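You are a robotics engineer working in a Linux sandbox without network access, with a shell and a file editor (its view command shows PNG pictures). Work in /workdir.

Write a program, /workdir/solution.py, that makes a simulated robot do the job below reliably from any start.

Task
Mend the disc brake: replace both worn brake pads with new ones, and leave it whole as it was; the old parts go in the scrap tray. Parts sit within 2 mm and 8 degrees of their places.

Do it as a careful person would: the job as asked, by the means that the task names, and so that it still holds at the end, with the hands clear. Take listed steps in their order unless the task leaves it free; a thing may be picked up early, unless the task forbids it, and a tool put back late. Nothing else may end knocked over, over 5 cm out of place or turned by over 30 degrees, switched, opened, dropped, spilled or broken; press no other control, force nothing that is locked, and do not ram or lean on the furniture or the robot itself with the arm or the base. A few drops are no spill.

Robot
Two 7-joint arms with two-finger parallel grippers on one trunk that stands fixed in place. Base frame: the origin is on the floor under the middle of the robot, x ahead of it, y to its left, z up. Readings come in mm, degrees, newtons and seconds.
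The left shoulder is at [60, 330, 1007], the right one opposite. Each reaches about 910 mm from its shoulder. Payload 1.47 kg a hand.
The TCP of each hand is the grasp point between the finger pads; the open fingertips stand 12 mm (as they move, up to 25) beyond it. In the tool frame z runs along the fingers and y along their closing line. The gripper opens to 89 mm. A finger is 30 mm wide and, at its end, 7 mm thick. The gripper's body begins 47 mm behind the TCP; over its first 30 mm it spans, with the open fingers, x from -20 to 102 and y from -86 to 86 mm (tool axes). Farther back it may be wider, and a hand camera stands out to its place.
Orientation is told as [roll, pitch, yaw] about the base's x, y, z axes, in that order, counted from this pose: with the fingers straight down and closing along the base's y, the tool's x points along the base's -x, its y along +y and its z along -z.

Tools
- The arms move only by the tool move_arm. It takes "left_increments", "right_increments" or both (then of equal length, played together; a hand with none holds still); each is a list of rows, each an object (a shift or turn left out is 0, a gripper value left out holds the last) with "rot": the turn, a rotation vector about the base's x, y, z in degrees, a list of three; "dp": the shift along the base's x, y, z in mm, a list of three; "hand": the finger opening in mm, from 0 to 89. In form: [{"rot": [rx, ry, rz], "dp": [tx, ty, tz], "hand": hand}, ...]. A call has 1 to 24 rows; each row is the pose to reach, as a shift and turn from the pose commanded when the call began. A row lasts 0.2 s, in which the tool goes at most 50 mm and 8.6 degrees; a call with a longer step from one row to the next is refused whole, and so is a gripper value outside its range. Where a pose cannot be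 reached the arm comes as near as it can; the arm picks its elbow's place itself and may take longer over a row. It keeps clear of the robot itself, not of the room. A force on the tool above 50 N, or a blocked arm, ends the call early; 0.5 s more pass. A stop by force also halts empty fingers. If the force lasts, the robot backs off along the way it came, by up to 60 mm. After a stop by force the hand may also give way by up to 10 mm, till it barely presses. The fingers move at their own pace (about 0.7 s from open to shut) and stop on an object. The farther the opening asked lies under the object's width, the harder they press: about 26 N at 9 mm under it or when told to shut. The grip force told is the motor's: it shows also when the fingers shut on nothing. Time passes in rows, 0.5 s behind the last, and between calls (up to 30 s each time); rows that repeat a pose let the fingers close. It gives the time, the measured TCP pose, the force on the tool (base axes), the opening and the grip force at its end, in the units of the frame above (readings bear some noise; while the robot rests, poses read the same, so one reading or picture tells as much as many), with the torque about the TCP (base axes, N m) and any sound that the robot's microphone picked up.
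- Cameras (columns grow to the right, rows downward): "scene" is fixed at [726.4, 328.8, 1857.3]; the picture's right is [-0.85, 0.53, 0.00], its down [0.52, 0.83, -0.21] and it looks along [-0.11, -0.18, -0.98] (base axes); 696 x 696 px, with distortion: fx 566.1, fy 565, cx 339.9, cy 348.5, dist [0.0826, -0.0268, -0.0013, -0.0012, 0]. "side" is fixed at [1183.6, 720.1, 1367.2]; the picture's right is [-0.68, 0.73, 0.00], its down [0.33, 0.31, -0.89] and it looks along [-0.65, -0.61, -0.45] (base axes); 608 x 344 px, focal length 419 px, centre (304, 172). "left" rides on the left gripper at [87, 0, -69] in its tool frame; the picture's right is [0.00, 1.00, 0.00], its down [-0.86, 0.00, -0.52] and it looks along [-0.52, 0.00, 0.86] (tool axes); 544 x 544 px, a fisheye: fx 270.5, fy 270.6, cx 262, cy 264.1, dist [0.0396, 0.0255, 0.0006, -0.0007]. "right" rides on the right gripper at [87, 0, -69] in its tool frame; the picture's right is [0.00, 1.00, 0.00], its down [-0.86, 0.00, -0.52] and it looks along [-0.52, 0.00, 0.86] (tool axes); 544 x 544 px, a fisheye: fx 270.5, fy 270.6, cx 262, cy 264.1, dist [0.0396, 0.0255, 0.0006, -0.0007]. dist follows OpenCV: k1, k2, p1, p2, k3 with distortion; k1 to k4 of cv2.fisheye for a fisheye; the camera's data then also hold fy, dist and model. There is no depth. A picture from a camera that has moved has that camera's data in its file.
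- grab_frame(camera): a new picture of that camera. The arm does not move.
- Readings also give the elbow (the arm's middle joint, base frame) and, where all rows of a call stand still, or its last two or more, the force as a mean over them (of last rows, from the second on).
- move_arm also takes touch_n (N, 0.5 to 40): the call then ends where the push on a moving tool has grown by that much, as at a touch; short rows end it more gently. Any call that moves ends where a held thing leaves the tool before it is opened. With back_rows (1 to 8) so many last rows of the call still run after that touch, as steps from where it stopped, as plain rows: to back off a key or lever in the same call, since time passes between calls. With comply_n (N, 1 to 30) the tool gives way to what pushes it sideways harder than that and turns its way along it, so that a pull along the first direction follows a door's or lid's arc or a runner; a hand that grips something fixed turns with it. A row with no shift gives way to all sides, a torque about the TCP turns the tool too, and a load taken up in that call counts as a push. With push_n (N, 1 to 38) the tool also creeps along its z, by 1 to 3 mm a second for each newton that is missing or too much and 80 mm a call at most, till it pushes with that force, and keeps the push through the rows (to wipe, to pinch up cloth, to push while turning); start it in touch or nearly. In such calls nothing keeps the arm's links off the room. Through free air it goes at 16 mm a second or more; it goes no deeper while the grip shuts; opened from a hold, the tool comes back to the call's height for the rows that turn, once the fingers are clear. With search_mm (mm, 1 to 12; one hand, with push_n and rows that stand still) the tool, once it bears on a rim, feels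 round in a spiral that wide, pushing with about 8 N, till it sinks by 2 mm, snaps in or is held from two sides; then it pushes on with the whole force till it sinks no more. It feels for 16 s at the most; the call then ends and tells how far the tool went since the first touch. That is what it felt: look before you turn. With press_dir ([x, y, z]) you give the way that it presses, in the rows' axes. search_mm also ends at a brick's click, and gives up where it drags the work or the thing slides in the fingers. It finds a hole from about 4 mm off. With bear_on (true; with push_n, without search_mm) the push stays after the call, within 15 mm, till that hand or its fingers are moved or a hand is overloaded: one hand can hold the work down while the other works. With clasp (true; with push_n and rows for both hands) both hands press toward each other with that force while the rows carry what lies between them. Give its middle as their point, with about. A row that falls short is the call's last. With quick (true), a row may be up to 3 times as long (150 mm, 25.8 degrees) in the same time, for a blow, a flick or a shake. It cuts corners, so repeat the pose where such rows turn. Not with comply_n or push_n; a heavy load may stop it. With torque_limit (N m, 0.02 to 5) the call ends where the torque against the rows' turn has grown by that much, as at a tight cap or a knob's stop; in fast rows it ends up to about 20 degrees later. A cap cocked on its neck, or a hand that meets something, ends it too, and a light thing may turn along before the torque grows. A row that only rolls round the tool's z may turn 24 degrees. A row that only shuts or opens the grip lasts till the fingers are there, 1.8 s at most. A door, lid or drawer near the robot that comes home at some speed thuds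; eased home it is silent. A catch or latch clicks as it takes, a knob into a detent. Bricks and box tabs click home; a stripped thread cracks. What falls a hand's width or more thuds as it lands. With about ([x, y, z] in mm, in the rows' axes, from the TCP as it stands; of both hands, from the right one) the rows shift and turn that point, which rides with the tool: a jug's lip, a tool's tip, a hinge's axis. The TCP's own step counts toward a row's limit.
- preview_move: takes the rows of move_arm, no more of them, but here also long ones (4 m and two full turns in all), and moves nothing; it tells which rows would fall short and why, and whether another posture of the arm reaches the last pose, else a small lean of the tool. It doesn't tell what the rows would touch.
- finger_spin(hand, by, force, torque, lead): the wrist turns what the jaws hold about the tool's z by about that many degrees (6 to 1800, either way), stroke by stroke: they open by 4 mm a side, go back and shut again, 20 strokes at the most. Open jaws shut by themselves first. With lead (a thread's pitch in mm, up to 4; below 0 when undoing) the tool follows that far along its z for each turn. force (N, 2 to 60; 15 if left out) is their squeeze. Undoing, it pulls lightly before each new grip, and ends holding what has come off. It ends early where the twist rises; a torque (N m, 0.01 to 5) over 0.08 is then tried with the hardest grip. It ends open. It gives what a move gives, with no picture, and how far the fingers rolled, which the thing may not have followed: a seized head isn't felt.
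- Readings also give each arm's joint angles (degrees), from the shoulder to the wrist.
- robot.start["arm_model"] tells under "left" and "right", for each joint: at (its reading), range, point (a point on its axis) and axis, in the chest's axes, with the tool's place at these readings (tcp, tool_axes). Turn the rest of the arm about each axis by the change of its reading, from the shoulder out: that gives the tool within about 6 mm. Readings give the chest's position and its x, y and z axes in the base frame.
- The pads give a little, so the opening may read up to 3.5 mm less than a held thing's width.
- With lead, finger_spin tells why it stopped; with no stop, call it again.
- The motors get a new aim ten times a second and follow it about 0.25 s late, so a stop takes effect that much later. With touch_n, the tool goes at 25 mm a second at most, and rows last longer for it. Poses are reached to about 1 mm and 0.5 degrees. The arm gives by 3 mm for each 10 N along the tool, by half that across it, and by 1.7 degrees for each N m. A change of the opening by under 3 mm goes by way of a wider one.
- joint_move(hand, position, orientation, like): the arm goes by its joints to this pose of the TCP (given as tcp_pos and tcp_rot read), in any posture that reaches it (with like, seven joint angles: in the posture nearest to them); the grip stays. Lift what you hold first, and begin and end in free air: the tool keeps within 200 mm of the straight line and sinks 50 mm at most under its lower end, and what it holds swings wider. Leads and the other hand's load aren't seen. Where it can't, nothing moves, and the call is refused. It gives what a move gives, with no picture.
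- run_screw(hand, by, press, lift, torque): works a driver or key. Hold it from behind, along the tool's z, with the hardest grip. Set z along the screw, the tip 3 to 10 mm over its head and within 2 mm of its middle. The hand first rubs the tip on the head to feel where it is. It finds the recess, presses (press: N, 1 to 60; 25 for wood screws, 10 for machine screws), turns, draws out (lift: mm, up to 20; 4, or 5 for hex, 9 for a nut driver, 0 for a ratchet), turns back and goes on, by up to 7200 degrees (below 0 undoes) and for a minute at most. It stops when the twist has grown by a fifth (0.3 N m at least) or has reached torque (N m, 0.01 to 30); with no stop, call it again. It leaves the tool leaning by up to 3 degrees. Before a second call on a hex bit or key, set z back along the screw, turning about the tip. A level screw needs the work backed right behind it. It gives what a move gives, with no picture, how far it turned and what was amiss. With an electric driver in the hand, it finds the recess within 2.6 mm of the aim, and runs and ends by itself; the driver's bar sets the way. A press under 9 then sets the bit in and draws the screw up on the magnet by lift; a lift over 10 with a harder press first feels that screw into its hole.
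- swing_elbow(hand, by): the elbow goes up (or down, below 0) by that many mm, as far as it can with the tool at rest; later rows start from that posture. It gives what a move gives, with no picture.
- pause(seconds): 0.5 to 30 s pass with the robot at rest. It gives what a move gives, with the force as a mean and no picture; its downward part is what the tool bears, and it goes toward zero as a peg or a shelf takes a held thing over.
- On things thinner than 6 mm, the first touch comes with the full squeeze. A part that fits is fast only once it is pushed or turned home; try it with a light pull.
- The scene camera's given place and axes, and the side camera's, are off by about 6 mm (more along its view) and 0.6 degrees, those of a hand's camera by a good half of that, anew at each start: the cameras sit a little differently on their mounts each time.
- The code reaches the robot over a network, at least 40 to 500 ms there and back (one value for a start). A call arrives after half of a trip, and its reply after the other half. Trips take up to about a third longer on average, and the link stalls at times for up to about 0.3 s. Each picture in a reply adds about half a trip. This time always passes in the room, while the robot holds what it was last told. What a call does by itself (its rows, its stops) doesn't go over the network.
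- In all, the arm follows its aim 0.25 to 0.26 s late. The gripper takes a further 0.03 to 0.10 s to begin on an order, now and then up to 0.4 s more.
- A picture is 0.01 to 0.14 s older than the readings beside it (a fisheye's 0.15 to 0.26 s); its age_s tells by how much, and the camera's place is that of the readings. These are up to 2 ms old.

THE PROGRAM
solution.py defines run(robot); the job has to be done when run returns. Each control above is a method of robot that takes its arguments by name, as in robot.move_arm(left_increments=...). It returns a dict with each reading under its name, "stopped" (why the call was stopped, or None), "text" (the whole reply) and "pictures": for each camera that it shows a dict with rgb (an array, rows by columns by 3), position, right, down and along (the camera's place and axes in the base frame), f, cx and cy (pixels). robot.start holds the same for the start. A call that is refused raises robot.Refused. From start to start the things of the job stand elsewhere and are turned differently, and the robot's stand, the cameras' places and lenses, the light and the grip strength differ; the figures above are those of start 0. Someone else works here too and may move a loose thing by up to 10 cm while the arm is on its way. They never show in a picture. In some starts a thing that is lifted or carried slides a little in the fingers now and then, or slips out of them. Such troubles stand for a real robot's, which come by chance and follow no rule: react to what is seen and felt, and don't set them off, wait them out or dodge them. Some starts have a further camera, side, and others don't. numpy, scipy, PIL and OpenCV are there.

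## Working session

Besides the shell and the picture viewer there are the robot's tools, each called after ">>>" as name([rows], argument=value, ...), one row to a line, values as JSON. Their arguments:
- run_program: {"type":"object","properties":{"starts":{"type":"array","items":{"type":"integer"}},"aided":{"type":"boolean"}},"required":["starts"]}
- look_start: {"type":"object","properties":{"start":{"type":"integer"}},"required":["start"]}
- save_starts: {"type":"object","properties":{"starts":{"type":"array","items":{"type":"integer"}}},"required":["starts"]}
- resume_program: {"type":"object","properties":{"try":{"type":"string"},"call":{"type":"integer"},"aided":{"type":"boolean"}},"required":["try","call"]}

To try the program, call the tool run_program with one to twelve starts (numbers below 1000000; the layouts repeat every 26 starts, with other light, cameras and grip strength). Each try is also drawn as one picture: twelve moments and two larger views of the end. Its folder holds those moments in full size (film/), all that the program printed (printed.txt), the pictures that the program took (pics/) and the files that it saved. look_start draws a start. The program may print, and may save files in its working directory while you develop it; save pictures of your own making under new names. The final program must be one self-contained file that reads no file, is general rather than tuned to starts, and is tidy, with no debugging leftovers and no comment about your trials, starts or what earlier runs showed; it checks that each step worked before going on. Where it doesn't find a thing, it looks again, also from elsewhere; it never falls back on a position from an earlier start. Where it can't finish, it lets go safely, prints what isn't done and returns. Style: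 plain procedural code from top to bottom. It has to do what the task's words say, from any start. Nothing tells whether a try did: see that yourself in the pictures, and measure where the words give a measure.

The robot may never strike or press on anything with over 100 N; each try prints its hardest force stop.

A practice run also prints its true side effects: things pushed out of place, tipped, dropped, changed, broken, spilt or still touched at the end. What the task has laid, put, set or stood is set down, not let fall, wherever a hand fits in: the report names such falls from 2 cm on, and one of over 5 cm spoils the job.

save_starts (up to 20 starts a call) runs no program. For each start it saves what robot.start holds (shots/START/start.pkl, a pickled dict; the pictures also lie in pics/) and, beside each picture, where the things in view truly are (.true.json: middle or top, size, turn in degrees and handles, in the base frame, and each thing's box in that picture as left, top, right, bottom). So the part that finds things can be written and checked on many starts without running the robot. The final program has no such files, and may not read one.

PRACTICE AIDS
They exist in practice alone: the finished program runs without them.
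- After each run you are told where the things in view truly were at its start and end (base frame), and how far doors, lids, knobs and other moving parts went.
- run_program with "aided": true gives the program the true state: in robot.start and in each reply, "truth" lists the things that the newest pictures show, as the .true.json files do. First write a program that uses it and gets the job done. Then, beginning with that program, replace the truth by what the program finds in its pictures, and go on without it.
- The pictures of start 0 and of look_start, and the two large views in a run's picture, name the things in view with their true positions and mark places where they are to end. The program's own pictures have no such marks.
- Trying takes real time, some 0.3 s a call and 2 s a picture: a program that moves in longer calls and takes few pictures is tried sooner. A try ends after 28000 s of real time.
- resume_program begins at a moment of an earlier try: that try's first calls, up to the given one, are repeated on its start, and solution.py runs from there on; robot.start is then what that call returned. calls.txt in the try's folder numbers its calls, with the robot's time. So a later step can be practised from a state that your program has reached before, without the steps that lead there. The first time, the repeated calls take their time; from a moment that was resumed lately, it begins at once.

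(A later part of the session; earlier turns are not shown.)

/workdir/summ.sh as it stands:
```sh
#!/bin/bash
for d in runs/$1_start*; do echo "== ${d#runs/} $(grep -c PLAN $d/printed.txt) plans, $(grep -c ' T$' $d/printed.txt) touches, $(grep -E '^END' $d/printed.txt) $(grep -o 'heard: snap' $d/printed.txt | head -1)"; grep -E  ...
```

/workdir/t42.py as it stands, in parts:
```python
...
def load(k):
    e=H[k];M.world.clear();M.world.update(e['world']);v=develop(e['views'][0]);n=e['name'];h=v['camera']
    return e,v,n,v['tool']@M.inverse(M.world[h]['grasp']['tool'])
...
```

>>> run_program(starts=[115,116,117,119,120,121,123,124,128,109,125,118])

```text
start 115: the program ran to its end; ended at 629 s after 361 calls; force stops 0; side effects: none; picture: runs/028_start115/film.png
truly, at the start (base frame, mm): pad spacer middle [660.0, -100.0, 920.0], turned 180.0 degrees; new brake pad middle [483.0, -62.0, 833.0], turned -70.0 degrees; new brake pad middle [539.0, -140.0, 831.0], turned -75.0 degrees; pad pin middle [660.0, -95.0, 915.0], turned 180.0 degrees; worn brake pad middle [660.0, -110.0, 911.0], turned 180.0 degrees; worn brake pad middle [660.0, -91.0, 911.0], turned 0.0 degrees; scrap top [677.0, 10.0, 824.0], turned -80.0 degrees; spray bottle trigger middle [481.0, -331.0, 1000.0], turned to -0.0 degrees (shut 0.0, open 20.0); spray bottle middle [510.0, -320.0, 932.0], turned 20.0 degrees; parts brush middle [560.0, -460.0, 837.0], turned -170.0 degrees
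truly, at the end (base frame, mm): pad spacer middle [660.0, -101.0, 920.0], turned 180.0 degrees; new brake pad middle [660.0, -91.0, 911.0], turned 0.0 degrees; new brake pad middle [660.0, -109.0, 911.0], turned 180.0 degrees; pad pin middle [660.0, -95.0, 915.0], turned -180.0 degrees; worn brake pad middle [684.0, 38.0, 830.0], turned -38.0 degrees; worn brake pad middle [684.0, -15.0, 830.0], turned -123.0 degrees; scrap top [678.0, 10.0, 824.0], turned -80.0 degrees; spray bottle trigger middle [481.0, -331.0, 1000.0], turned to -0.0 degrees (shut 0.0, open 20.0); spray bottle middle [510.0, -320.0, 932.0], turned 20.0 degrees; parts brush middle [560.0, -460.0, 837.0], turned -170.0 degrees
truly, parts that move: spray bottle trigger turns from 0 (shut) to 20 (open) degrees: -0 at the start, -0 to -0 on the way, -0 at the end; sliding jaw slides from 0 (shut) to 125 (open) mm: 0 at the start, 0 to 0 on the way, 0 at the end
 -0.12 117.76] err [-17.46  -0.12   0.2 ] F [-0.8  0.7 -0.3] w 10.9 28.4 3.5 T
 617.7    slide [-33.2   -0.3  118.66] err [-5.46 -0.3   1.1 ] F [-7.4  2.5  0.1] w 10.9 27.9 13.2  heard: snap
 624.1   stands out pin 1.5
The brake has its new pads, and the worn ones are in the scrap tray.
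END  628.7

start 116: the program ran to its end; ended at 708 s after 348 calls; force stops 0; side effects: none; picture: runs/028_start116/film.png
truly, at the start (base frame, mm): pad spacer middle [650.0, 10.0, 920.0], turned -90.0 degrees; new brake pad middle [740.0, -105.0, 827.0], turned -95.0 degrees; new brake pad middle [621.0, 117.0, 827.0], turned -108.0 degrees; pad pin middle [644.0, 10.0, 915.0], turned -90.0 degrees; worn brake pad middle [660.0, 10.0, 911.0], turned -90.0 degrees; worn brake pad middle [640.0, 10.0, 911.0], turned 90.0 degrees; scrap top [513.0, -7.0, 824.0], turned 172.0 degrees; scrap tray middle [513.0, -7.0, 835.0], turned 172.0 degrees
truly, at the end (base frame, mm): pad spacer middle [650.0, 11.0, 920.0], turned -90.0 degrees; new brake pad middle [641.0, 10.0, 911.0], turned 90.0 degrees; new brake pad middle [659.0, 10.0, 911.0], turned -90.0 degrees; pad pin middle [645.0, 10.0, 915.0], turned -90.0 degrees; worn brake pad middle [539.0, -11.0, 827.0], turned 82.0 degrees; worn brake pad middle [488.0, -4.0, 830.0], turned 82.0 degrees; scrap top [513.0, -7.0, 824.0], turned 173.0 degrees
truly, parts that move: spray bottle trigger turns from 0 (shut) to 20 (open) degrees: -0 at the start, -0 to -0 on the way, -0 at the end; sliding jaw slides from 0 (shut) to 125 (open) mm: 0 at the start, 0 to 0 on the way, 0 at the end
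0.2  117.68] err [-22.27  -0.2    0.1 ] F [ 2.4 -0.1 -0.4] w 10.9 22.9 3.5 T
 694.6    slide [-33.12  -0.02 117.68] err [-4.87 -0.02  0.1 ] F [ 0.3 -0.9  0.5] w 10.9 22.5 13.2 T heard: snap
 701.8   stands out pin -0.5
The brake has its new pads, and the worn ones are in the scrap tray.
END  708.0

start 117: the program ran to its end; ended at 1036 s after 566 calls; force stops 0; side effects: none; picture: runs/028_start117/film.png
truly, at the start (base frame, mm): pad spacer middle [500.0, -40.0, 920.0], turned -90.0 degrees; new brake pad middle [373.0, -8.0, 827.0], turned -179.0 degrees; new brake pad middle [539.0, -118.0, 831.0], turned 164.0 degrees; pad pin middle [494.0, -40.0, 915.0], turned -90.0 degrees; worn brake pad middle [510.0, -40.0, 911.0], turned -90.0 degrees; worn brake pad middle [490.0, -40.0, 911.0], turned 90.0 degrees; scrap top [385.0, 95.0, 824.0], turned -90.0 degrees; scrap tray middle [385.0, 95.0, 835.0], turned -90.0 degrees; leaflet middle [537.0, 301.0, 953.0], turned -87.0 degrees; spray bottle trigger middle [730.0, -219.0, 1000.0], turned to -0.0 degrees (shut 0.0, open 20.0); spray bottle middle [720.0, -190.0, 932.0], turned 110.0 degrees
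truly, at the end (base frame, mm): pad spacer middle [501.0, -41.0, 920.0], turned 90.0 degrees; new brake pad middle [491.0, -40.0, 911.0], turned 90.0 degrees; new brake pad middle [509.0, -40.0, 911.0], turned -90.0 degrees; pad pin middle [494.0, -40.0, 915.0], turned -90.0 degrees; worn brake pad middle [383.0, 126.0, 830.0], turned 0.0 degrees; worn brake pad middle [385.0, 74.0, 830.0], turned -178.0 degrees; scrap top [385.0, 95.0, 824.0], turned -90.0 degrees; leaflet middle [537.0, 301.0, 953.0], turned -87.0 degrees
truly, parts that move: spray bottle trigger turns from 0 (shut) to 20 (open) degrees: -0 at the start, -0 to -0 on the way, -0 at the end; sliding jaw slides from 0 (shut) to 125 (open) mm: 0 at the start, 0 to 0 on the way, 0 at the end
-0.03 117.8 ] err [-21.7   -0.03   0.11] F [ 2.9 -1.1 -0.7] w 10.9 22.0 3.5 T
1023.1    slide [-33.52  -0.22 117.5 ] err [-5.3  -0.22 -0.19] F [-8.1  2.6  2.8] w 10.9 22.5 13.2  heard: snap
1029.8   stands out pin -0.5
The brake has its new pads, and the worn ones are in the scrap tray.
END 1035.5

start 119: the program ran to its end; ended at 715 s after 379 calls; force stops 0; side effects: none; picture: runs/028_start119/film.png
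truly, at the start (base frame, mm): pad spacer middle [450.0, 10.0, 920.0], turned -90.0 degrees; new brake pad middle [434.0, 137.0, 827.0], turned -39.0 degrees; new brake pad middle [528.0, -110.0, 827.0], turned 26.0 degrees; pad pin middle [444.0, 10.0, 915.0], turned -90.0 degrees; worn brake pad middle [460.0, 10.0, 911.0], turned -90.0 degrees; worn brake pad middle [440.0, 10.0, 911.0], turned 90.0 degrees; scrap top [335.0, 145.0, 824.0], turned -90.0 degrees; spray bottle trigger middle [680.0, -169.0, 1000.0], turned to -0.0 degrees (shut 0.0, open 20.0); scrap tray middle [335.0, 145.0, 835.0], turned -90.0 degrees; leaflet middle [423.0, 416.0, 953.0], turned -76.0 degrees; spray bottle middle [670.0, -140.0, 932.0], turned 110.0 degrees
truly, at the end (base frame, mm): pad spacer middle [450.0, 9.0, 920.0], turned -90.0 degrees; new brake pad middle [459.0, 10.0, 911.0], turned -90.0 degrees; new brake pad middle [441.0, 10.0, 911.0], turned 90.0 degrees; pad pin middle [444.0, 10.0, 915.0], turned -90.0 degrees; worn brake pad middle [333.0, 176.0, 830.0], turned 0.0 degrees; worn brake pad middle [334.0, 123.0, 830.0], turned -179.0 degrees; scrap top [334.0, 145.0, 824.0], turned -90.0 degrees; leaflet middle [423.0, 416.0, 953.0], turned -76.0 degrees
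truly, parts that move: spray bottle trigger turns from 0 (shut) to 20 (open) degrees: -0 at the start, -0 to -0 on the way, -0 at the end; sliding jaw slides from 0 (shut) to 125 (open) mm: 0 at the start, 0 to 0 on the way, 0 at the end
34 116.41] err [-16.83  -0.34  -0.3 ] F [-0.3 -0.7 -0.4] w 11.0 27.7 3.5 T
 702.0    slide [-33.17  -0.33 116.51] err [-5.23 -0.33 -0.2 ] F [-11.    3.2   0.6] w 11.0 27.6 13.2  heard: snap
 708.8   stands out pin -0.5
The brake has its new pads, and the worn ones are in the scrap tray.
END  714.6

start 120: the program ran to its end; ended at 787 s after 433 calls; force stops 0; side effects: none; picture: runs/028_start120/film.png
truly, at the start (base frame, mm): pad spacer middle [400.0, -40.0, 920.0], turned -90.0 degrees; new brake pad middle [358.0, -102.0, 835.0], turned 15.0 degrees; new brake pad middle [421.0, 61.0, 827.0], turned 3.0 degrees; pad pin middle [394.0, -40.0, 915.0], turned -90.0 degrees; worn brake pad middle [410.0, -40.0, 911.0], turned -90.0 degrees; worn brake pad middle [390.0, -40.0, 911.0], turned 90.0 degrees; scrap top [285.0, 95.0, 824.0], turned -90.0 degrees; leaflet middle [455.0, 340.0, 953.0], turned -84.0 degrees; scrap tray middle [285.0, 95.0, 835.0], turned -90.0 degrees; spray bottle trigger middle [630.0, -219.0, 1000.0], turned to -0.0 degrees (shut 0.0, open 20.0); spray bottle middle [620.0, -190.0, 932.0], turned 110.0 degrees
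truly, at the end (base frame, mm): pad spacer middle [400.0, -40.0, 920.0], turned -90.0 degrees; new brake pad middle [391.0, -40.0, 911.0], turned 90.0 degrees; new brake pad middle [409.0, -40.0, 911.0], turned -90.0 degrees; pad pin middle [394.0, -40.0, 915.0], turned -90.0 degrees; worn brake pad middle [285.0, 126.0, 830.0], turned 0.0 degrees; worn brake pad middle [275.0, 69.0, 830.0], turned 134.0 degrees; scrap top [285.0, 95.0, 824.0], turned -90.0 degrees; leaflet middle [455.0, 340.0, 953.0], turned -84.0 degrees
truly, parts that move: spray bottle trigger turns from 0 (shut) to 20 (open) degrees: -0 at the start, -0 to -0 on the way, -0 at the end; sliding jaw slides from 0 (shut) to 125 (open) mm: 0 at the start, 0 to 0 on the way, 0 at the end
 -0.55 117.32] err [-23.33  -0.55  -0.1 ] F [ 2.   0.5 -0.4] w 10.9 24.9 3.5 T
 772.6    slide [-34.88  -0.53 116.92] err [-6.03 -0.53 -0.5 ] F [-9.7  3.9  3.7] w 11.3 24.6 13.2  heard: snap
 780.7   stands out pin 0.0
The brake has its new pads, and the worn ones are in the scrap tray.
END  786.8

start 121: the program ran to its end; ended at 783 s after 375 calls; force stops 0; side effects: none; picture: runs/028_start121/film.png
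truly, at the start (base frame, mm): pad spacer middle [500.0, -40.0, 920.0], turned -90.0 degrees; new brake pad middle [405.0, -32.0, 827.0], turned 34.0 degrees; new brake pad middle [509.0, -110.0, 835.0], turned -85.0 degrees; pad pin middle [494.0, -40.0, 915.0], turned -90.0 degrees; worn brake pad middle [510.0, -40.0, 911.0], turned -90.0 degrees; worn brake pad middle [490.0, -40.0, 911.0], turned 90.0 degrees; scrap top [385.0, 95.0, 824.0], turned -90.0 degrees; spray bottle trigger middle [730.0, -219.0, 1000.0], turned to -0.0 degrees (shut 0.0, open 20.0); scrap tray middle [385.0, 95.0, 835.0], turned -90.0 degrees; leaflet middle [559.0, 332.0, 953.0], turned -76.0 degrees; spray bottle middle [720.0, -190.0, 932.0], turned 110.0 degrees
truly, at the end (base frame, mm): pad spacer middle [501.0, -40.0, 920.0], turned -90.0 degrees; new brake pad middle [509.0, -40.0, 911.0], turned -90.0 degrees; new brake pad middle [491.0, -40.0, 911.0], turned 90.0 degrees; pad pin middle [495.0, -40.0, 915.0], turned -90.0 degrees; worn brake pad middle [383.0, 126.0, 830.0], turned 0.0 degrees; worn brake pad middle [384.0, 74.0, 830.0], turned -179.0 degrees; scrap top [384.0, 95.0, 824.0], turned -90.0 degrees; leaflet middle [559.0, 332.0, 953.0], turned -76.0 degrees
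truly, parts that move: spray bottle trigger turns from 0 (shut) to 20 (open) degrees: -0 at the start, -0 to -0 on the way, -0 at the end; sliding jaw slides from 0 (shut) to 125 (open) mm: 0 at the start, 0 to 0 on the way, 0 at the end
.14 118.64] err [-22.6    0.14   0.5 ] F [ 2.4 -0.5 -0.5] w 10.9 22.3 3.5 T
 768.8    slide [-33.47   0.33 118.24] err [-5.5   0.33  0.1 ] F [-12.   -4.2   4.4] w 10.9 21.7 13.2  heard: snap
 776.2   stands out pin 0.0
The brake has its new pads, and the worn ones are in the scrap tray.
END  782.4

start 123: the program ran to its end; ended at 764 s after 398 calls; force stops 0; side effects: none; picture: runs/028_start123/film.png
truly, at the start (base frame, mm): pad spacer middle [660.0, -100.0, 920.0], turned 180.0 degrees; new brake pad middle [687.0, 48.0, 827.0], turned 20.0 degrees; new brake pad middle [623.0, -31.0, 827.0], turned 174.0 degrees; pad pin middle [660.0, -94.0, 915.0], turned -180.0 degrees; worn brake pad middle [660.0, -110.0, 911.0], turned -180.0 degrees; worn brake pad middle [660.0, -90.0, 911.0], turned 0.0 degrees; scrap top [795.0, 15.0, 824.0], turned -180.0 degrees; spray bottle trigger middle [481.0, -330.0, 1000.0], turned to -0.0 degrees (shut 0.0, open 20.0); spray bottle middle [510.0, -320.0, 932.0], turned 20.0 degrees
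truly, at the end (base frame, mm): pad spacer middle [661.0, -101.0, 920.0], turned 0.0 degrees; new brake pad middle [660.0, -109.0, 911.0], turned -180.0 degrees; new brake pad middle [660.0, -91.0, 911.0], turned 0.0 degrees; pad pin middle [660.0, -94.0, 915.0], turned -180.0 degrees; worn brake pad middle [826.0, 15.0, 830.0], turned -91.0 degrees; worn brake pad middle [776.0, 15.0, 827.0], turned 90.0 degrees; scrap top [796.0, 15.0, 824.0], turned -180.0 degrees; spray bottle trigger middle [481.0, -330.0, 1000.0], turned to -0.0 degrees (shut 0.0, open 20.0); spray bottle middle [510.0, -320.0, 932.0], turned 20.0 degrees; parts brush middle [560.0, -460.0, 837.0], turned -170.0 degrees
truly, parts that move: spray bottle trigger turns from 0 (shut) to 20 (open) degrees: -0 at the start, -0 to -0 on the way, -0 at the end; sliding jaw slides from 0 (shut) to 125 (open) mm: 0 at the start, 0 to 0 on the way, 0 at the end
 -0.05 117.53] err [-17.14  -0.05   0.09] F [-1.4  1.1  0.5] w 11.0 28.4 3.5 T
 751.9    slide [-33.44  -0.25 118.03] err [-5.24 -0.25  0.59] F [-6.8  2.6  0.1] w 11.0 28.1 13.2  heard: snap
 759.1   stands out pin 0.0
The brake has its new pads, and the worn ones are in the scrap tray.
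END  763.5

start 124: the program ran to its end; ended at 674 s after 377 calls; force stops 0; side effects: none; picture: runs/028_start124/film.png
truly, at the start (base frame, mm): pad spacer middle [450.0, 10.0, 920.0], turned -90.0 degrees; new brake pad middle [420.0, -47.0, 835.0], turned 76.0 degrees; new brake pad middle [537.0, -10.0, 827.0], turned 7.0 degrees; pad pin middle [444.0, 10.0, 915.0], turned -90.0 degrees; worn brake pad middle [460.0, 10.0, 911.0], turned -90.0 degrees; worn brake pad middle [440.0, 10.0, 911.0], turned 90.0 degrees; scrap top [335.0, 145.0, 824.0], turned -90.0 degrees; scrap tray middle [335.0, 145.0, 835.0], turned -90.0 degrees; spray bottle trigger middle [680.0, -169.0, 1000.0], turned to -0.0 degrees (shut 0.0, open 20.0); leaflet middle [472.0, 387.0, 953.0], turned -87.0 degrees; spray bottle middle [670.0, -140.0, 932.0], turned 110.0 degrees
truly, at the end (base frame, mm): pad spacer middle [450.0, 9.0, 920.0], turned -90.0 degrees; new brake pad middle [441.0, 10.0, 911.0], turned 90.0 degrees; new brake pad middle [459.0, 10.0, 911.0], turned -90.0 degrees; pad pin middle [444.0, 10.0, 915.0], turned -90.0 degrees; worn brake pad middle [336.0, 176.0, 830.0], turned 0.0 degrees; worn brake pad middle [336.0, 122.0, 830.0], turned -179.0 degrees; scrap top [335.0, 145.0, 824.0], turned -90.0 degrees; leaflet middle [472.0, 387.0, 953.0], turned -87.0 degrees
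truly, parts that move: spray bottle trigger turns from 0 (shut) to 20 (open) degrees: -0 at the start, -0 to -0 on the way, -0 at the end; sliding jaw slides from 0 (shut) to 125 (open) mm: 0 at the start, 0 to 0 on the way, 0 at the end
 0.07 117.65] err [-17.29   0.07   0.01] F [ 0.4 -0.2 -0.5] w 10.4 28.0 3.5 T
 661.9    slide [-34.43  -0.32 117.15] err [-5.49 -0.32 -0.49] F [-0.5  0.6  0.4] w 10.7 28.0 13.2 T heard: snap
 667.9   stands out pin 0.0
The brake has its new pads, and the worn ones are in the scrap tray.
END  673.5

start 128: the program ran to its end; ended at 971 s after 462 calls; force stops 0; side effects: none; picture: runs/028_start128/film.png
truly, at the start (base frame, mm): pad spacer middle [608.0, -28.0, 920.0], turned -135.0 degrees; new brake pad middle [626.0, -145.0, 827.0], turned -102.0 degrees; new brake pad middle [669.0, 81.0, 827.0], turned 36.0 degrees; pad pin middle [604.0, -24.0, 915.0], turned -135.0 degrees; worn brake pad middle [615.0, -35.0, 911.0], turned -135.0 degrees; worn brake pad middle [601.0, -21.0, 911.0], turned 45.0 degrees; scrap top [530.0, 52.0, 824.0], turned -96.0 degrees; spray bottle trigger middle [645.0, -318.0, 1000.0], turned to -0.0 degrees (shut 0.0, open 20.0); scrap tray middle [530.0, 52.0, 835.0], turned -96.0 degrees; spray bottle middle [658.0, -290.0, 932.0], turned 65.0 degrees
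truly, at the end (base frame, mm): pad spacer middle [609.0, -28.0, 920.0], turned -135.0 degrees; new brake pad middle [602.0, -22.0, 911.0], turned 45.0 degrees; new brake pad middle [615.0, -34.0, 911.0], turned -135.0 degrees; pad pin middle [604.0, -24.0, 915.0], turned -135.0 degrees; worn brake pad middle [538.0, 25.0, 830.0], turned -141.0 degrees; worn brake pad middle [534.0, 81.0, 830.0], turned -6.0 degrees; scrap top [530.0, 52.0, 824.0], turned -96.0 degrees; spray bottle trigger middle [645.0, -318.0, 1000.0], turned to -0.0 degrees (shut 0.0, open 20.0)
truly, parts that move: spray bottle trigger turns from 0 (shut) to 20 (open) degrees: -0 at the start, -0 to -0 on the way, -0 at the end; sliding jaw slides from 0 (shut) to 125 (open) mm: 0 at the start, 0 to 0 on the way, 0 at the end; parts scale tare button slides from 0 (shut) to 2 (open) mm: -0 at the start, -0 to -0 on the way, -0 at the end
0.34 0.06 0.94] q0.45 cpu7
 935.5   locate pin [478.66 -20.72  15.7 ] x[ 0.91  0.17 -0.37] z[0.37 0.07 0.93] q0.40 cpu7
 935.5   locate pin [485.27 -20.51  15.34] x[ 0.91  0.17 -0.38] z[0.37 0.07 0.93] q0.45 cpu7
 935.5 Setback: there is no way to move the pin
Not done: pin to the brake
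END  971.1

start 109: the program ran to its end; ended at 1251 s after 602 calls; force stops 0; side effects: none; picture: runs/028_start109/film.png
truly, at the start (base frame, mm): pad spacer middle [660.0, -50.0, 920.0], turned 180.0 degrees; new brake pad middle [605.0, 34.0, 827.0], turned 5.0 degrees; new brake pad middle [573.0, -70.0, 835.0], turned 155.0 degrees; pad pin middle [660.0, -45.0, 915.0], turned 180.0 degrees; worn brake pad middle [660.0, -60.0, 911.0], turned 180.0 degrees; worn brake pad middle [660.0, -41.0, 911.0], turned 0.0 degrees; scrap top [703.0, 54.0, 824.0], turned -57.0 degrees; spray bottle trigger middle [481.0, -281.0, 1000.0], turned to -0.0 degrees (shut 0.0, open 20.0); spray bottle middle [510.0, -270.0, 932.0], turned 20.0 degrees
truly, at the end (base frame, mm): pad spacer middle [661.0, -51.0, 920.0], turned -180.0 degrees; new brake pad middle [660.0, -59.0, 911.0], turned -180.0 degrees; new brake pad middle [660.0, -41.0, 911.0], turned 0.0 degrees; pad pin middle [660.0, -44.0, 915.0], turned -178.0 degrees; worn brake pad middle [721.0, 30.0, 827.0], turned 34.0 degrees; worn brake pad middle [688.0, 79.0, 830.0], turned -146.0 degrees; scrap top [704.0, 54.0, 824.0], turned -57.0 degrees; spray bottle trigger middle [481.0, -281.0, 1000.0], turned to -0.0 degrees (shut 0.0, open 20.0); spray bottle middle [510.0, -270.0, 932.0], turned 20.0 degrees; parts brush middle [560.0, -410.0, 837.0], turned -170.0 degrees
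truly, parts that move: spray bottle trigger turns from 0 (shut) to 20 (open) degrees: -0 at the start, -0 to -0 on the way, -0 at the end; sliding jaw slides from 0 (shut) to 125 (open) mm: 0 at the start, 0 to 0 on the way, 0 at the end
05  0.    1.  ] q0.45 cpu9
1215.7   locate pin [-17.87  -0.14  95.46] x[ 1.   -0.01  0.05] z[-0.05  0.    1.  ] q0.45 cpu9
1215.7   locate pin [-29.13  -0.2   94.92] x[-1.   -0.01 -0.05] z[-0.05 -0.    1.  ] q0.44 cpu9
The brake has its new pads, and the worn ones are in the scrap tray.
END 1250.5

start 125: the program ran to its end; ended at 758 s after 408 calls; force stops 0; side effects: none; picture: runs/028_start125/film.png
truly, at the start (base frame, mm): pad spacer middle [660.0, -50.0, 920.0], turned 180.0 degrees; new brake pad middle [660.0, -166.0, 827.0], turned 21.0 degrees; new brake pad middle [597.0, -129.0, 827.0], turned -111.0 degrees; pad pin middle [660.0, -45.0, 915.0], turned 180.0 degrees; worn brake pad middle [660.0, -60.0, 911.0], turned 180.0 degrees; worn brake pad middle [660.0, -41.0, 911.0], turned 0.0 degrees; scrap top [674.0, 66.0, 824.0], turned -160.0 degrees; spray bottle trigger middle [481.0, -281.0, 1000.0], turned to -0.0 degrees (shut 0.0, open 20.0); spray bottle middle [510.0, -270.0, 932.0], turned 20.0 degrees; scrap tray middle [674.0, 66.0, 835.0], turned -160.0 degrees
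truly, at the end (base frame, mm): pad spacer middle [660.0, -51.0, 920.0], turned -180.0 degrees; new brake pad middle [660.0, -59.0, 911.0], turned 180.0 degrees; new brake pad middle [660.0, -41.0, 911.0], turned 0.0 degrees; pad pin middle [660.0, -45.0, 915.0], turned 180.0 degrees; worn brake pad middle [703.0, 75.0, 827.0], turned 112.0 degrees; worn brake pad middle [655.0, 51.0, 830.0], turned 155.0 degrees; scrap top [674.0, 66.0, 824.0], turned -160.0 degrees; spray bottle trigger middle [481.0, -281.0, 1000.0], turned to -0.0 degrees (shut 0.0, open 20.0); spray bottle middle [510.0, -270.0, 932.0], turned 20.0 degrees; parts brush middle [560.0, -410.0, 837.0], turned -170.0 degrees
truly, parts that move: spray bottle trigger turns from 0 (shut) to 20 (open) degrees: -0 at the start, -0 to -0 on the way, -0 at the end; sliding jaw slides from 0 (shut) to 125 (open) mm: 0 at the start, 0 to 0 on the way, 0 at the end
 -0.09 116.51] err [-17.77  -0.09  -0.5 ] F [-2.2  0.9 -0.3] w 10.9 27.9 3.5 T
 742.7    slide [-32.29   0.11 116.91] err [-4.87  0.11 -0.1 ] F [-9.3 -3.5  2. ] w 10.9 27.5 13.2  heard: snap
 749.7   stands out pin 1.5
The brake has its new pads, and the worn ones are in the scrap tray.
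END  758.0

start 118: the program ran to its end; ended at 635 s after 364 calls; force stops 0; side effects: none; picture: runs/028_start118/film.png
truly, at the start (base frame, mm): pad spacer middle [600.0, -40.0, 920.0], turned -90.0 degrees; new brake pad middle [572.0, 43.0, 831.0], turned 165.0 degrees; new brake pad middle [539.0, -129.0, 831.0], turned -66.0 degrees; pad pin middle [594.0, -40.0, 915.0], turned -90.0 degrees; worn brake pad middle [610.0, -40.0, 911.0], turned -90.0 degrees; worn brake pad middle [590.0, -40.0, 911.0], turned 90.0 degrees; scrap top [485.0, 95.0, 824.0], turned -90.0 degrees; scrap tray middle [485.0, 95.0, 835.0], turned -90.0 degrees; leaflet middle [673.0, 334.0, 953.0], turned -76.0 degrees
truly, at the end (base frame, mm): pad spacer middle [601.0, -40.0, 920.0], turned -90.0 degrees; new brake pad middle [609.0, -40.0, 911.0], turned -90.0 degrees; new brake pad middle [591.0, -40.0, 911.0], turned 90.0 degrees; pad pin middle [595.0, -40.0, 915.0], turned -90.0 degrees; worn brake pad middle [487.0, 125.0, 827.0], turned 179.0 degrees; worn brake pad middle [485.0, 73.0, 830.0], turned -179.0 degrees; scrap top [486.0, 95.0, 824.0], turned -90.0 degrees
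truly, parts that move: spray bottle trigger turns from 0 (shut) to 20 (open) degrees: -0 at the start, -0 to -0 on the way, -0 at the end; sliding jaw slides from 0 (shut) to 125 (open) mm: 0 at the start, 0 to 0 on the way, 0 at the end
-0.11 117.37] err [-23.67  -0.11   0.2 ] F [ 1.2  1.2 -0.3] w 10.8 27.9 3.5 T
 623.7    slide [-33.16   0.3  116.57] err [-5.56  0.3  -0.6 ] F [-0.3  1.3 -0.5] w 10.8 28.2 13.2 T heard: snap
 629.3   stands out pin 0.0
The brake has its new pads, and the worn ones are in the scrap tray.
END  634.7
```

```bash
cd /workdir; cp -r src src_028; ./summ.sh 028
```

```text
== 028_start109 17 plans, 16 touches, END 1250.5 heard: snap
1068.5 Setback: the pin did not come away in the fingers
== 028_start115 12 plans, 14 touches, END  628.7 heard: snap
== 028_start116 12 plans, 10 touches, END  708.0 heard: snap
== 028_start117 18 plans, 18 touches, END 1035.5 heard: snap
 107.5 Setback: the pin did not go into its place
 602.0 Setback: the right arm was stopped on its way: stopped (right hand): the held thing left the tool; the commanded pose is now the measured one
 739.4 Setback: the second new pad did not come away in the fingers
== 028_start118 12 plans, 13 touches, END  634.7 heard: snap
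 293.2 REFUSED [ 28.  -2.  -5. 146.   8.   3.  -9.] [ 24.   6.  -2. 118.  22.  56. -86.] it found no way there; nothing moved
== 028_start119 12 plans, 12 touches, END  714.6 heard: snap
== 028_start120 14 plans, 24 touches, END  786.8 heard: snap
 407.9 Setback: the first new pad has slid in the fingers
 678.0 Setback: the spacer did not come away in the fingers
== 028_start121 12 plans, 15 touches, END  782.4 heard: snap
 522.5 Setback: the second new pad is no longer where it was
== 028_start123 12 plans, 16 touches, END  763.5 heard: snap
 440.5 Setback: the second new pad is no longer where it was
== 028_start124 12 plans, 14 touches, END  673.5 heard: snap
== 028_start125 13 plans, 13 touches, END  758.0 heard: snap
== 028_start128 13 plans, 21 touches, END  971.1 heard: snap
 805.9 Setback: there is no way to move the pin
 848.3 Setback: there is no way to move the pin
 893.4 Setback: there is no way to move the pin
 935.5 Setback: there is no way to move the pin
Not done: pin to the brake
```

```bash
cd /workdir; grep -v '^ *$' runs/028_start128/printed.txt | tail -60 | cut -c1-190
```

```text
 505.1 PLAN second new pad -> rack right g0 th45f b4 a-10 [ -83.96 -125.07    8.3 ] x[-1.  0.  0.] z[0. 0. 1.] cpu0
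 514.8   shows second new pad 0.91
 521.0    slide [134.45   9.95  27.03] err [-0.18  0.35 -0.36] F [-1.  -0.3 -0.1] w 34.0 24.6  
 530.1   hold second new pad [-0.4  0.2 -0.4  0.9] lead [-0.5  0.2  0.3] q1.17/1.17
 534.7    slide [-110.5  -124.9    66.73] err [ 0.45  0.16 16.52] F [-0.2  1.1  0.8] w 34.0 25.3 3.5 T
 538.6    slide [-111.35 -125.33   66.43] err [-0.4  -0.27 16.22] F [-0.6 -0.3  0.2] w 34.0 24.9 3.75 T
 544.7    slide [-111.64 -124.76   52.03] err [-0.09  0.3   1.82] F [-0.3 -0.   0.8] w 34.0 24.8 4.0 T
 561.0   locate second new pad [ -84.24 -124.93    7.23] x[-1.    0.   -0.03] z[-0.03  0.    1.  ] q0.86 cpu2
 561.0 PLAN second new pad -> brake right g0 th0f b13 a-7 [ 4.2  0.  70. ] x[1. 0. 0.] z[0. 0. 1.] cpu1
 568.5   shows second new pad 0.90
 574.7    slide [ -98.77 -124.74   56.83] err [-0.08  0.12  0.38] F [-0.7 -0.6  0.4] w 34.0 25.2  
 583.7   hold second new pad [0.2 0.1 4.3 0.5] lead [ 0.5 -0.2 -4.4] q1.23/1.23
         applied 4.4
 594.4    slide [ 16.24  -0.05 129.33] err [-0.81 -0.05  8.62] F [-0.4  0.7 -0.3] w 34.0 25.1 3.5 T
 596.9    slide [ 16.38   0.09 126.03] err [-0.66  0.09  5.82] F [-1.7  0.8 -0.3] w 34.0 24.6 7.199999999999999 T
 600.5    slide [ 16.17   0.16 126.23] err [-0.88  0.16  5.52] F [ 0.1  0.2 -0.3] w 34.0 25.0 3.75 T
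 602.5    slide [ 16.17   0.16 125.83] err [-0.88  0.16  5.62] F [-0.   0.3  0.9] w 34.0 25.0 7.800000000000001 T
 607.1    slide [ 16.02   0.3  122.53] err [-0.42  0.3   1.82] F [ 0.9 -0.1  1.5] w 34.0 24.5 4.0 T
 615.5   shows second new pad 0.40
 615.5 PLAN spacer -> brake right g0 th0f b4 a0 [ 0.  0. 74.] x[1. 0. 0.] z[0. 0. 1.] cpu1
 624.5   shows spacer 0.78
 631.1    slide [   5.75 -125.51   74.13] err [ 0.17 -0.33 -0.03] F [-0.6 -0.3  0.5] w 28.1 24.5  
 640.9   hold spacer [0.3 0.1 0.2 1.1] lead [ 1.1 -0.1 -0.2] q1.14/1.14
 652.4    slide [ -0.73  -0.23 140.03] err [-0.49 -0.23  2.49] F [-1.6  1.1 -0.2] w 28.1 25.0 3.5 T
 660.8   shows spacer 0.88
 660.8 PLAN pin -> brake right g0 th0f b3 a10 [-17.5   0.   95. ] x[1. 0. 0.] z[0. 0. 1.] cpu0
 665.8   shows pin 0.72
 671.6    slide [-150.03 -125.06   44.13] err [ 0.02 -0.   -0.05] F [ 0.6 -0.4  0.6] w 10.8 24.6  
 677.2   hold pin [ 0. -0.  0.  0.] lead [0. 0. 0.] q0.00/0.00
 684.6    slide [-54.26   0.02 117.53] err [-23.21   0.02   0.6 ] F [ 0.6  0.  -0.4] w 10.8 24.4 3.5 T
 690.1    slide [-33.9   -0.08 117.03] err [-5.84 -0.08  0.1 ] F [-7.5 -3.3  1.2] w 10.8 24.8 13.2  heard: snap
 697.3   stands out pin 5.5
 710.4   locate pin [-18.31  -0.03  94.71] x[ 1.    0.02 -0.03] z[0.03 0.   1.  ] q0.41 cpu7
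 710.4   locate pin [-29.61  -0.38  95.24] x[-1.   -0.04  0.06] z[0.06 0.   1.  ] q0.45 cpu6
 710.4   locate pin [-18.32  -0.16  94.81] x[ 1.    0.01 -0.02] z[0.01 0.   1.  ] q0.40 cpu7
 710.4   locate pin [-18.31  -0.11  94.75] x[ 1.    0.01 -0.03] z[0.03 0.   1.  ] q0.41 cpu7
 710.4 PLAN pin -> bench right DRAG [-35.99 -75.11  95.24] x[-1.   -0.04  0.06] z[0.06 0.   1.  ] cpu8
 749.2    slide [-30.93  -0.22 126.33] err [0.45 0.61 7.74] F [ 0.4 -0.6  0.4] w 0.1 20.5 2 T
 805.9   locate pin [446.66 -16.2    3.49] x[ 0.99  0.05 -0.1 ] z[0.1  0.01 0.99] q0.46 cpu6
 805.9   locate pin [445.86 -16.67   5.66] x[ 0.99  0.04 -0.12] z[0.12 0.01 0.99] q0.44 cpu6
 805.9   locate pin [445.38 -16.77   5.56] x[ 0.99  0.05 -0.11] z[0.11 0.01 0.99] q0.47 cpu6
 805.9   locate pin [442.84 -18.    11.04] x[ 0.38 -0.16  0.91] z[-0.84  0.35  0.42] q0.51 cpu6
 805.9 Setback: there is no way to move the pin
 848.3   locate pin [478.02 -20.93  16.12] x[ 0.86  0.21 -0.46] z[0.45 0.11 0.89] q0.33 cpu6
 848.3   locate pin [490.81 -21.27  16.82] x[ 0.89  0.19 -0.41] z[0.4  0.09 0.91] q0.45 cpu6
 848.3   locate pin [475.46 -21.22  16.36] x[ 0.89  0.2  -0.41] z[0.4  0.09 0.91] q0.36 cpu6
 848.3   locate pin [475.25 -21.    15.57] x[ 0.91  0.19 -0.38] z[0.37 0.08 0.93] q0.35 cpu6
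 848.3 Setback: there is no way to move the pin
 893.4   locate pin [446.61 -17.1    4.26] x[ 0.98 -0.2  -0.08] z[ 0.08 -0.02  1.  ] q0.36 cpu6
 893.4   locate pin [446.73 -17.11   4.24] x[ 0.98 -0.2  -0.08] z[ 0.07 -0.01  1.  ] q0.34 cpu7
 893.4   locate pin [441.47 -17.22  13.1 ] x[ 0.19 -0.15  0.97] z[-0.76  0.6   0.24] q0.37 cpu7
 893.4   locate pin [445.01 -16.82   4.35] x[ 0.98 -0.2  -0.08] z[ 0.08 -0.02  1.  ] q0.29 cpu7
 893.4 Setback: there is no way to move the pin
 935.5   locate pin [483.97 -21.    16.46] x[ 0.89  0.18 -0.41] z[0.4  0.08 0.91] q0.43 cpu7
 935.5   locate pin [482.38 -20.22  14.67] x[ 0.93  0.15 -0.34] z[0.34 0.06 0.94] q0.45 cpu7
 935.5   locate pin [478.66 -20.72  15.7 ] x[ 0.91  0.17 -0.37] z[0.37 0.07 0.93] q0.40 cpu7
 935.5   locate pin [485.27 -20.51  15.34] x[ 0.91  0.17 -0.38] z[0.37 0.07 0.93] q0.45 cpu7
 935.5 Setback: there is no way to move the pin
Not done: pin to the brake
END  971.1
```

```bash
cd /workdir; grep -v '^ *$' runs/028_start109/printed.txt | tail -50 | cut -c1-190
```

```text
 690.3    slide [-34.09  -0.02 117.43] err [-5.72 -0.02  0.3 ] F [-6.6 -4.2  1.3] w 11.0 27.7 13.2  heard: snap
 696.9   stands out pin 3.0
 711.1   locate pin [-29.6    0.16  96.04] x[-0.99 -0.05  0.15] z[0.15 0.01 0.99] q0.37 cpu6
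 711.1   locate pin [-29.19  -0.63  93.6 ] x[-1.   -0.01 -0.07] z[-0.07 -0.    1.  ] q0.36 cpu6
 711.1   locate pin [-29.23  -0.71  93.54] x[-1.   -0.02 -0.04] z[-0.04 -0.    1.  ] q0.39 cpu6
 711.1   locate pin [-22.73   0.47  88.19] x[ 0.04  0.22 -0.97] z[0.19 0.95 0.23] q0.39 cpu7
 711.1 PLAN pin -> bench left DRAG [-29.34 -75.71  93.54] x[-1.   -0.02 -0.04] z[-0.04 -0.    1.  ] cpu6
 751.0    slide [-31.1   -2.23 126.73] err [-0.31 -0.76  8.34] F [-0.2  0.1  0.4] w 0.2 22.6 2 T
 797.9   locate pin [-24.01  -6.38  96.03] x[-0.01 -1.   -0.01] z[-0.   -0.01  1.  ] q0.39 cpu7
 797.9   locate pin [-24.02  -6.38  96.09] x[-0.01 -1.   -0.02] z[-0.   -0.01  1.  ] q0.39 cpu6
 797.9   locate pin [-24.01  -6.39  96.05] x[-0.01 -1.   -0.01] z[-0.   -0.01  1.  ] q0.39 cpu6
 797.9   locate pin [-24.    -6.37  96.  ] x[-0.01 -1.   -0.01] z[-0.   -0.01  1.  ] q0.40 cpu6
 797.9 PLAN pin -> bench left DRAG [-24.12 -81.37  96.  ] x[-0.01 -1.   -0.01] z[-0.   -0.01  1.  ] cpu6
 836.4    slide [-31.4   -2.43 126.93] err [-0.07 -0.99  6.21] F [ 1.1 -0.1  1. ] w 0.0 22.9 2 T
 883.5   locate pin [-29.52  -0.71  94.32] x[-0.98 -0.07 -0.18] z[-0.17 -0.01  0.98] q0.43 cpu7
 883.5   locate pin [-24.58   0.19  89.03] x[-0.09  0.07 -0.99] z[-0.77  0.63  0.12] q0.52 cpu7
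 883.5   locate pin [-29.54  -0.59  94.1 ] x[-0.99 -0.08 -0.13] z[-0.13 -0.01  0.99] q0.46 cpu7
 883.5   locate pin [-29.62  -0.65  94.73] x[-1.   -0.07 -0.06] z[-0.06 -0.01  1.  ] q0.46 cpu7
 883.5 PLAN pin -> bench left DRAG [-50.35 -70.25  89.03] x[-0.09  0.07 -0.99] z[-0.77  0.63  0.12] cpu5
 922.2    slide [-31.39   0.67 126.83] err [-0.12 -0.78  6.75] F [-0.6  0.1  0.2] w 0.0 22.5 2 T
 972.8   locate pin [342.3  -63.16  30.18] x[0.14 0.97 0.22] z[-0.03 -0.22  0.98] q0.00 cpu6
 972.8   locate pin [340.23 -70.08  31.06] x[0.1  0.04 0.99] z[-0.93 -0.35  0.11] q0.00 cpu7
 972.8   locate pin [338.28 -63.76  29.38] x[-0.39  0.58  0.72] z[ 0.4  -0.6   0.69] q0.00 cpu7
 972.8   locate pin [331.92 -69.17  27.52] x[-0.71 -0.45  0.54] z[0.46 0.29 0.84] q0.00 cpu7
1013.5   locate pin [-29.93  -0.04  94.86] x[-1.   -0.01  0.08] z[0.08 0.   1.  ] q0.43 cpu8
1013.5   locate pin [-18.7   -0.16  94.41] x[ 1.   -0.03  0.03] z[-0.03  0.    1.  ] q0.43 cpu8
1013.5   locate pin [-27.38  -0.4   91.65] x[-0.4  -0.23 -0.89] z[-0.77 -0.45  0.46] q0.49 cpu8
1013.5   locate pin [-26.55   0.12  91.02] x[-0.24 -0.14 -0.96] z[-0.83 -0.48  0.27] q0.44 cpu7
1013.5 PLAN pin -> bench left g0 th-10f b3 a-10 [  78.09 -127.47    5.55] x[-0.99 -0.09 -0.1 ] z[-0.1  -0.01  0.99] cpu3
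1055.7   shows pin 0.04
1061.0    slide [-47.2   -7.   102.63] err [ 0.36 -1.17  0.06] F [-1.2 -3.2  0.7] w 12.1 28.1  
1062.5    slide [-47.21  -7.6  104.13] err [ 0.05 -0.55 -6.23] F [-0.9 -3.9 -4.7] w 12.1 28.0 10 T
1064.8    slide [-49.1   -6.4  113.33] err [ 12.48   0.63 -17.51] F [-1.2  0.2  0.7] w 0.2 22.9 10 T
1068.5 Setback: the pin did not come away in the fingers
1082.6   locate pin [-29.11  -0.52  94.94] x[-1.   -0.03 -0.01] z[-0.01 -0.    1.  ] q0.54 cpu7
1082.6   locate pin [-23.32   1.32  90.1 ] x[ 0.08  0.32 -0.94] z[0.23 0.91 0.34] q0.63 cpu7
1082.6   locate pin [-28.87  -0.33  94.84] x[-1.   -0.01 -0.07] z[-0.07 -0.    1.  ] q0.57 cpu8
1082.6   locate pin [-28.83  -0.27  94.42] x[-1.   -0.   -0.07] z[-0.07 -0.    1.  ] q0.55 cpu8
1082.6 PLAN pin -> bench left DRAG [-49.08 -69.12  90.1 ] x[ 0.08  0.32 -0.94] z[0.23 0.91 0.34] cpu4
1125.7    slide [-30.79   0.77 127.03] err [ 0.21 -0.36  5.86] F [ 0.5 -0.3  0.6] w 0.0 23.0 2 T
1175.9   locate pin [336.29 -76.33  18.36] x[ 0.07 -0.98  0.19] z[-0.01  0.19  0.98] q0.00 cpu6
1175.9   locate pin [341.27 -71.71  10.4 ] x[0.7  0.53 0.48] z[-0.38 -0.29  0.88] q0.00 cpu5
1175.9   locate pin [344.24 -76.68  18.2 ] x[ 0.54 -0.83 -0.11] z[ 0.06 -0.09  0.99] q0.00 cpu5
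1175.9   locate pin [338.63 -82.67  16.06] x[ 0.25 -0.82  0.51] z[-0.15  0.49  0.86] q0.00 cpu8
1215.7   locate pin [-18.36  -0.39  94.91] x[ 1.   -0.05 -0.02] z[ 0.02 -0.    1.  ] q0.44 cpu8
1215.7   locate pin [-29.18   0.05  94.95] x[-1.    0.03 -0.05] z[-0.05  0.    1.  ] q0.45 cpu9
1215.7   locate pin [-17.87  -0.14  95.46] x[ 1.   -0.01  0.05] z[-0.05  0.    1.  ] q0.45 cpu9
1215.7   locate pin [-29.13  -0.2   94.92] x[-1.   -0.01 -0.05] z[-0.05 -0.    1.  ] q0.44 cpu9
The brake has its new pads, and the worn ones are in the scrap tray.
END 1250.5
```

```bash
cd /workdir; cat t28.py; cat dev.py | head -60; python3 - <<'E'
import pickle
L=pickle.load(open('runs/028_start128/log.pkl','rb'))
print(L['world']['readings'].keys());print(L['world']['readings']['text'])
for i,e in enumerate(L['log']):
    if i>len(L['log'])-26: print(i,e['kind'],e['name'],e['quality'])
E
```

```text
from dev import *
import sys
run=sys.argv[1]; sel=[int(a) for a in sys.argv[2:]]
ims=[]
if not sel:
    L=pickle.load(open(glob.glob(f'runs/{run}/log.pkl')[0],'rb'))
    print(' | '.join('%d %s %s %.2f t%.0f'%(i,e['kind'],e['name'],e['quality'],e['world']['readings']['t']) for i,e in enumerate(L['log'])));sys.exit()
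for i in sel:
    e=entry(run,i)
    for v in e['views']:
        n=e['name'];P=e['pose'];c=M.carry(P,M.middle_of(n)+(8*M.X if n=='pin' else 0))
        b=M.placed(P,M.PARTS[n]['looks']);w=[]
        if e['kind']=='hold':
            h=v['camera'];P0=v['tool']@M.inverse(M.world[h]['grasp']['tool']);w=[M.placed(P0,M.part_boxes(n))]
        v2=dict(v);cm=M.colour_map(v,M.PARTS[n]['colour']);v2['rgb']=np.uint8(np.stack([cm*255,v['free']*80,v['free']*80],-1))
        o=M.surroundings([n])
        ims.append(np.vstack([closeup(v,c,75,320,boxes=[b],others=o,text='%d %s'%(i,e['kind'])),closeup(v2,c,75,320,boxes=[b],others=o,wires=w,gamma=1)]))
save('v/a.png',grid(ims,min(5,len(ims))))
import lib, numpy as np, cv2, itertools
from lib import start, frame_true, save, grid, loadpic
np.set_printoptions(precision=2,suppress=True,linewidth=200)
def wire(im,c,boxes,col,scale=1,off=(0,0)):
    for b in boxes:
        for ax in range(3):
            for s in itertools.product((-1,1),repeat=2):
                w=np.zeros((8,3));w[:,ax]=np.linspace(-1,1,8);w[:,[a for a in range(3) if a!=ax]]=s
                P=(w*b[3,:3])@b[:3,:3].T+b[:3,3]
                if ((P-c['position'])@c['along']).min()<10: continue
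                uv=(lib.project(c,P)+.5)*scale-.5+off
                if np.abs(uv).max()<5000: cv2.polylines(im,[np.int32(uv*8)],False,col,1,cv2.LINE_AA,3)
import main as M
def oldview(path,tool=None,opening=89):
    c=loadpic(path); cam=c.get('camera') or path.split('_')[-1][:-4]
    g=M.shift(*c['position']); g[:3,:3]=M.Rotation.from_matrix(np.stack([c['right'],c['down'],c['along']],1)).as_matrix()
    t=g@M.inverse(CAM)
    M.tool_pose=lambda h:t; M.opening_of=lambda h:opening
    return M.make_view(cam,c)
CAM=M.shift(87.,0,-69); CAM[:3,:3]=M.Rotation.from_matrix(np.array([[0,1,0],[-0.856,0,-0.517],[-0.517,0,0.856]]).T).as_matrix()
def asdict(v):
    e=M.eye_pose(v); c=dict(v); c['position']=e[:3,3]; c['right'],c['down'],c['along']=e[:3,:3].T; return c
def closeup(v,target,mm=70,size=480,boxes=(),others=None,gamma=0.6,wires=(),text=None):
    c=asdict(v); target=np.array(target,float); d=np.linalg.norm(c['position']-target)
    w=lib.virt(c,target,-c['down'],size*d/mm,(size,size)); im=(255*(w['rgb']/255.)**gamma).astype(np.uint8)
    for b in boxes:
        i,wh,ax=M.outer_edges(b); P=M.box_points(b,i,wh)
        P=P[M.outline(v,b,P,b[i,:3,ax],M.join() if others is None else others)[0]]
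        for u in lib.project(w,P) if len(P) else []:
            if abs(u).max()<5000: cv2.circle(im,(int(u[0]*8),int(u[1]*8)),int(8*size/400),(255,255,0),-1,cv2.LINE_AA,3)
    for b in wires: wire(im,w,b,(0,255,0))
    if text: cv2.putText(im,text,(3,16),0,0.5,(255,255,255),1,cv2.LINE_AA)
    return im
def boot(s):
    st=start(s);W=M.world;W.clear();W['readings']=st;W['bench']=820.
    chest=M.shift(*st['chest position']);chest[:3,:3]=np.array(st['chest axes']).T;W['chest']=chest
    for h in M.HANDS: W[h]=M.build_arm(st['arm_model'][h],chest)
    return st
def yawof(T): return np.degrees(np.arctan2(T[1,0],T[0,0]))
def wrap(a,p=360): return (a+p/2)%p-p/2
def alltruth(s):
    d={}
    for k in (s%26,s%26+26):
        if k<46:
            for n,v in frame_true(k)[2].items():
                if len(v)>len(d.get(n,[])): d[n]=v
    return d
import pickle, glob
def loadlog(run):
    L=pickle.load(open(glob.glob(f'/workdir/runs/{run}/log.pkl')[0],'rb'))
    M.world.clear();M.world.update(L['world'])
    for k,vs in L.items():
        if k in('world','truth'): continue
        for v in vs: M.develop(v) if hasattr(M,'develop') else v.update(tone=16*np.sqrt(v['rgb'].astype(np.float32)),log=np.log(cv2.GaussianBlur(v['rgb'].astype(np.float32),(0,0),0.7)+8))
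    return L
def truebrake(s):
    O,a,d=frame_true(s%26); return M.shift(*O,820.)@M.turn(M.Z,a)
def logof(s): return loadlog(('013' if s in(0,2,3,4,5,6,7,8,9,10) else '014' if s<18 else '015')+'_start%d'%s)
def truepads(L): return [t for t in L['truth'] if t['name']=='new brake pad'][:2]
def fullworld(s):
dict_keys(['stopped', 'text', 't', 'left_tcp_pos', 'left_tcp_rot', 'left_contact_force', 'left_wrist_torque', 'left_gripper_width', 'left_gripper_force', 'left_joint angles', 'left_elbow', 'right_tcp_pos', 'right_tcp_rot', 'right_contact_force', 'right_wrist_torque', 'right_gripper_width', 'right_gripper_force', 'right_joint angles', 'right_elbow', 'chest position', 'chest axes'])
t: 971.1
left_tcp_pos: [289.6, 439.9, 1195.0]
left_tcp_rot: [-0.1, -0.1, 60.0]
left_contact_force: [-0.4, 0.5, 0.0]
left_wrist_torque: [-0.03, -0.05, 0.0]
left_gripper_width: 88.9
left_gripper_force: 0.1
left_joint angles: [-20.8, -36.3, -2.6, 110.5, -1.5, 105.6, -143.3]
left_elbow: [-61.8, 286.2, 1273.9]
right_tcp_pos: [289.5, -439.8, 1195.0]
right_tcp_rot: [0.0, 0.0, -59.8]
right_contact_force: [0.4, -0.1, -0.1]
right_wrist_torque: [-0.01, -0.01, 0.0]
right_gripper_width: 40.0
right_gripper_force: 0.1
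right_joint angles: [-22.3, -36.1, -1.8, 110.4, -1.1, 105.7, -144.2]
right_elbow: [-58.1, -282.9, 1276.7]
chest position: [-0.1, 0.2, 1007.2]
chest axes: [[1.0, -0.0001, 0.0001], [0.0001, 1.0, -0.0001], [-0.0001, 0.0001, 1.0]]
29 hold spacer 1.1385010221581582
30 shows spacer 0.8795297841451786
31 shows pin 0.7170675200373469
32 hold pin 0.0
33 out pin 5.5
34 locate pin 0.4120279564323781
35 locate pin 0.4516864018968726
36 locate pin 0.4048888859308873
37 locate pin 0.4093436023906278
38 locate pin 0.4602457982270646
39 locate pin 0.44445443845074156
40 locate pin 0.46867339505894007
41 locate pin 0.5124714170855706
42 locate pin 0.3269817794409227
43 locate pin 0.4517171852526725
44 locate pin 0.35716136998390563
45 locate pin 0.352019208764273
46 locate pin 0.36185818484309995
47 locate pin 0.3375316581175805
48 locate pin 0.36565542843481397
49 locate pin 0.2927174433940095
50 locate pin 0.43426203175314837
51 locate pin 0.4481132842449157
52 locate pin 0.3957634032738487
53 locate pin 0.4531210503250198
```

```bash
cd /workdir; grep -h "stands out" runs/02[4568]_start*/printed.txt | awk '{print $NF}' | sort -n | uniq -c; grep -B2 -A1 "stands out" runs/028_start1{15,25}/printed.txt | cut -c1-170;  grep -h "heard" runs/02[4568]_start*/printed.txt | grep -o "heard.*" | sort | uniq -c
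```

```text
     10 -0.5
      9 0.0
      2 1.0
      2 1.5
      1 3.0
      1 5.5
runs/028_start115/printed.txt- 613.2    slide [-48.2   -0.12 117.76] err [-17.46  -0.12   0.2 ] F [-0.8  0.7 -0.3] w 10.9 28.4 3.5 T
runs/028_start115/printed.txt- 617.7    slide [-33.2   -0.3  118.66] err [-5.46 -0.3   1.1 ] F [-7.4  2.5  0.1] w 10.9 27.9 13.2  heard: snap
runs/028_start115/printed.txt: 624.1   stands out pin 1.5
runs/028_start115/printed.txt-The brake has its new pads, and the worn ones are in the scrap tray.
--
runs/028_start125/printed.txt- 738.0    slide [-48.19  -0.09 116.51] err [-17.77  -0.09  -0.5 ] F [-2.2  0.9 -0.3] w 10.9 27.9 3.5 T
runs/028_start125/printed.txt- 742.7    slide [-32.29   0.11 116.91] err [-4.87  0.11 -0.1 ] F [-9.3 -3.5  2. ] w 10.9 27.5 13.2  heard: snap
runs/028_start125/printed.txt: 749.7   stands out pin 1.5
runs/028_start125/printed.txt-The brake has its new pads, and the worn ones are in the scrap tray.
     29 heard: pop
     25 heard: snap
```

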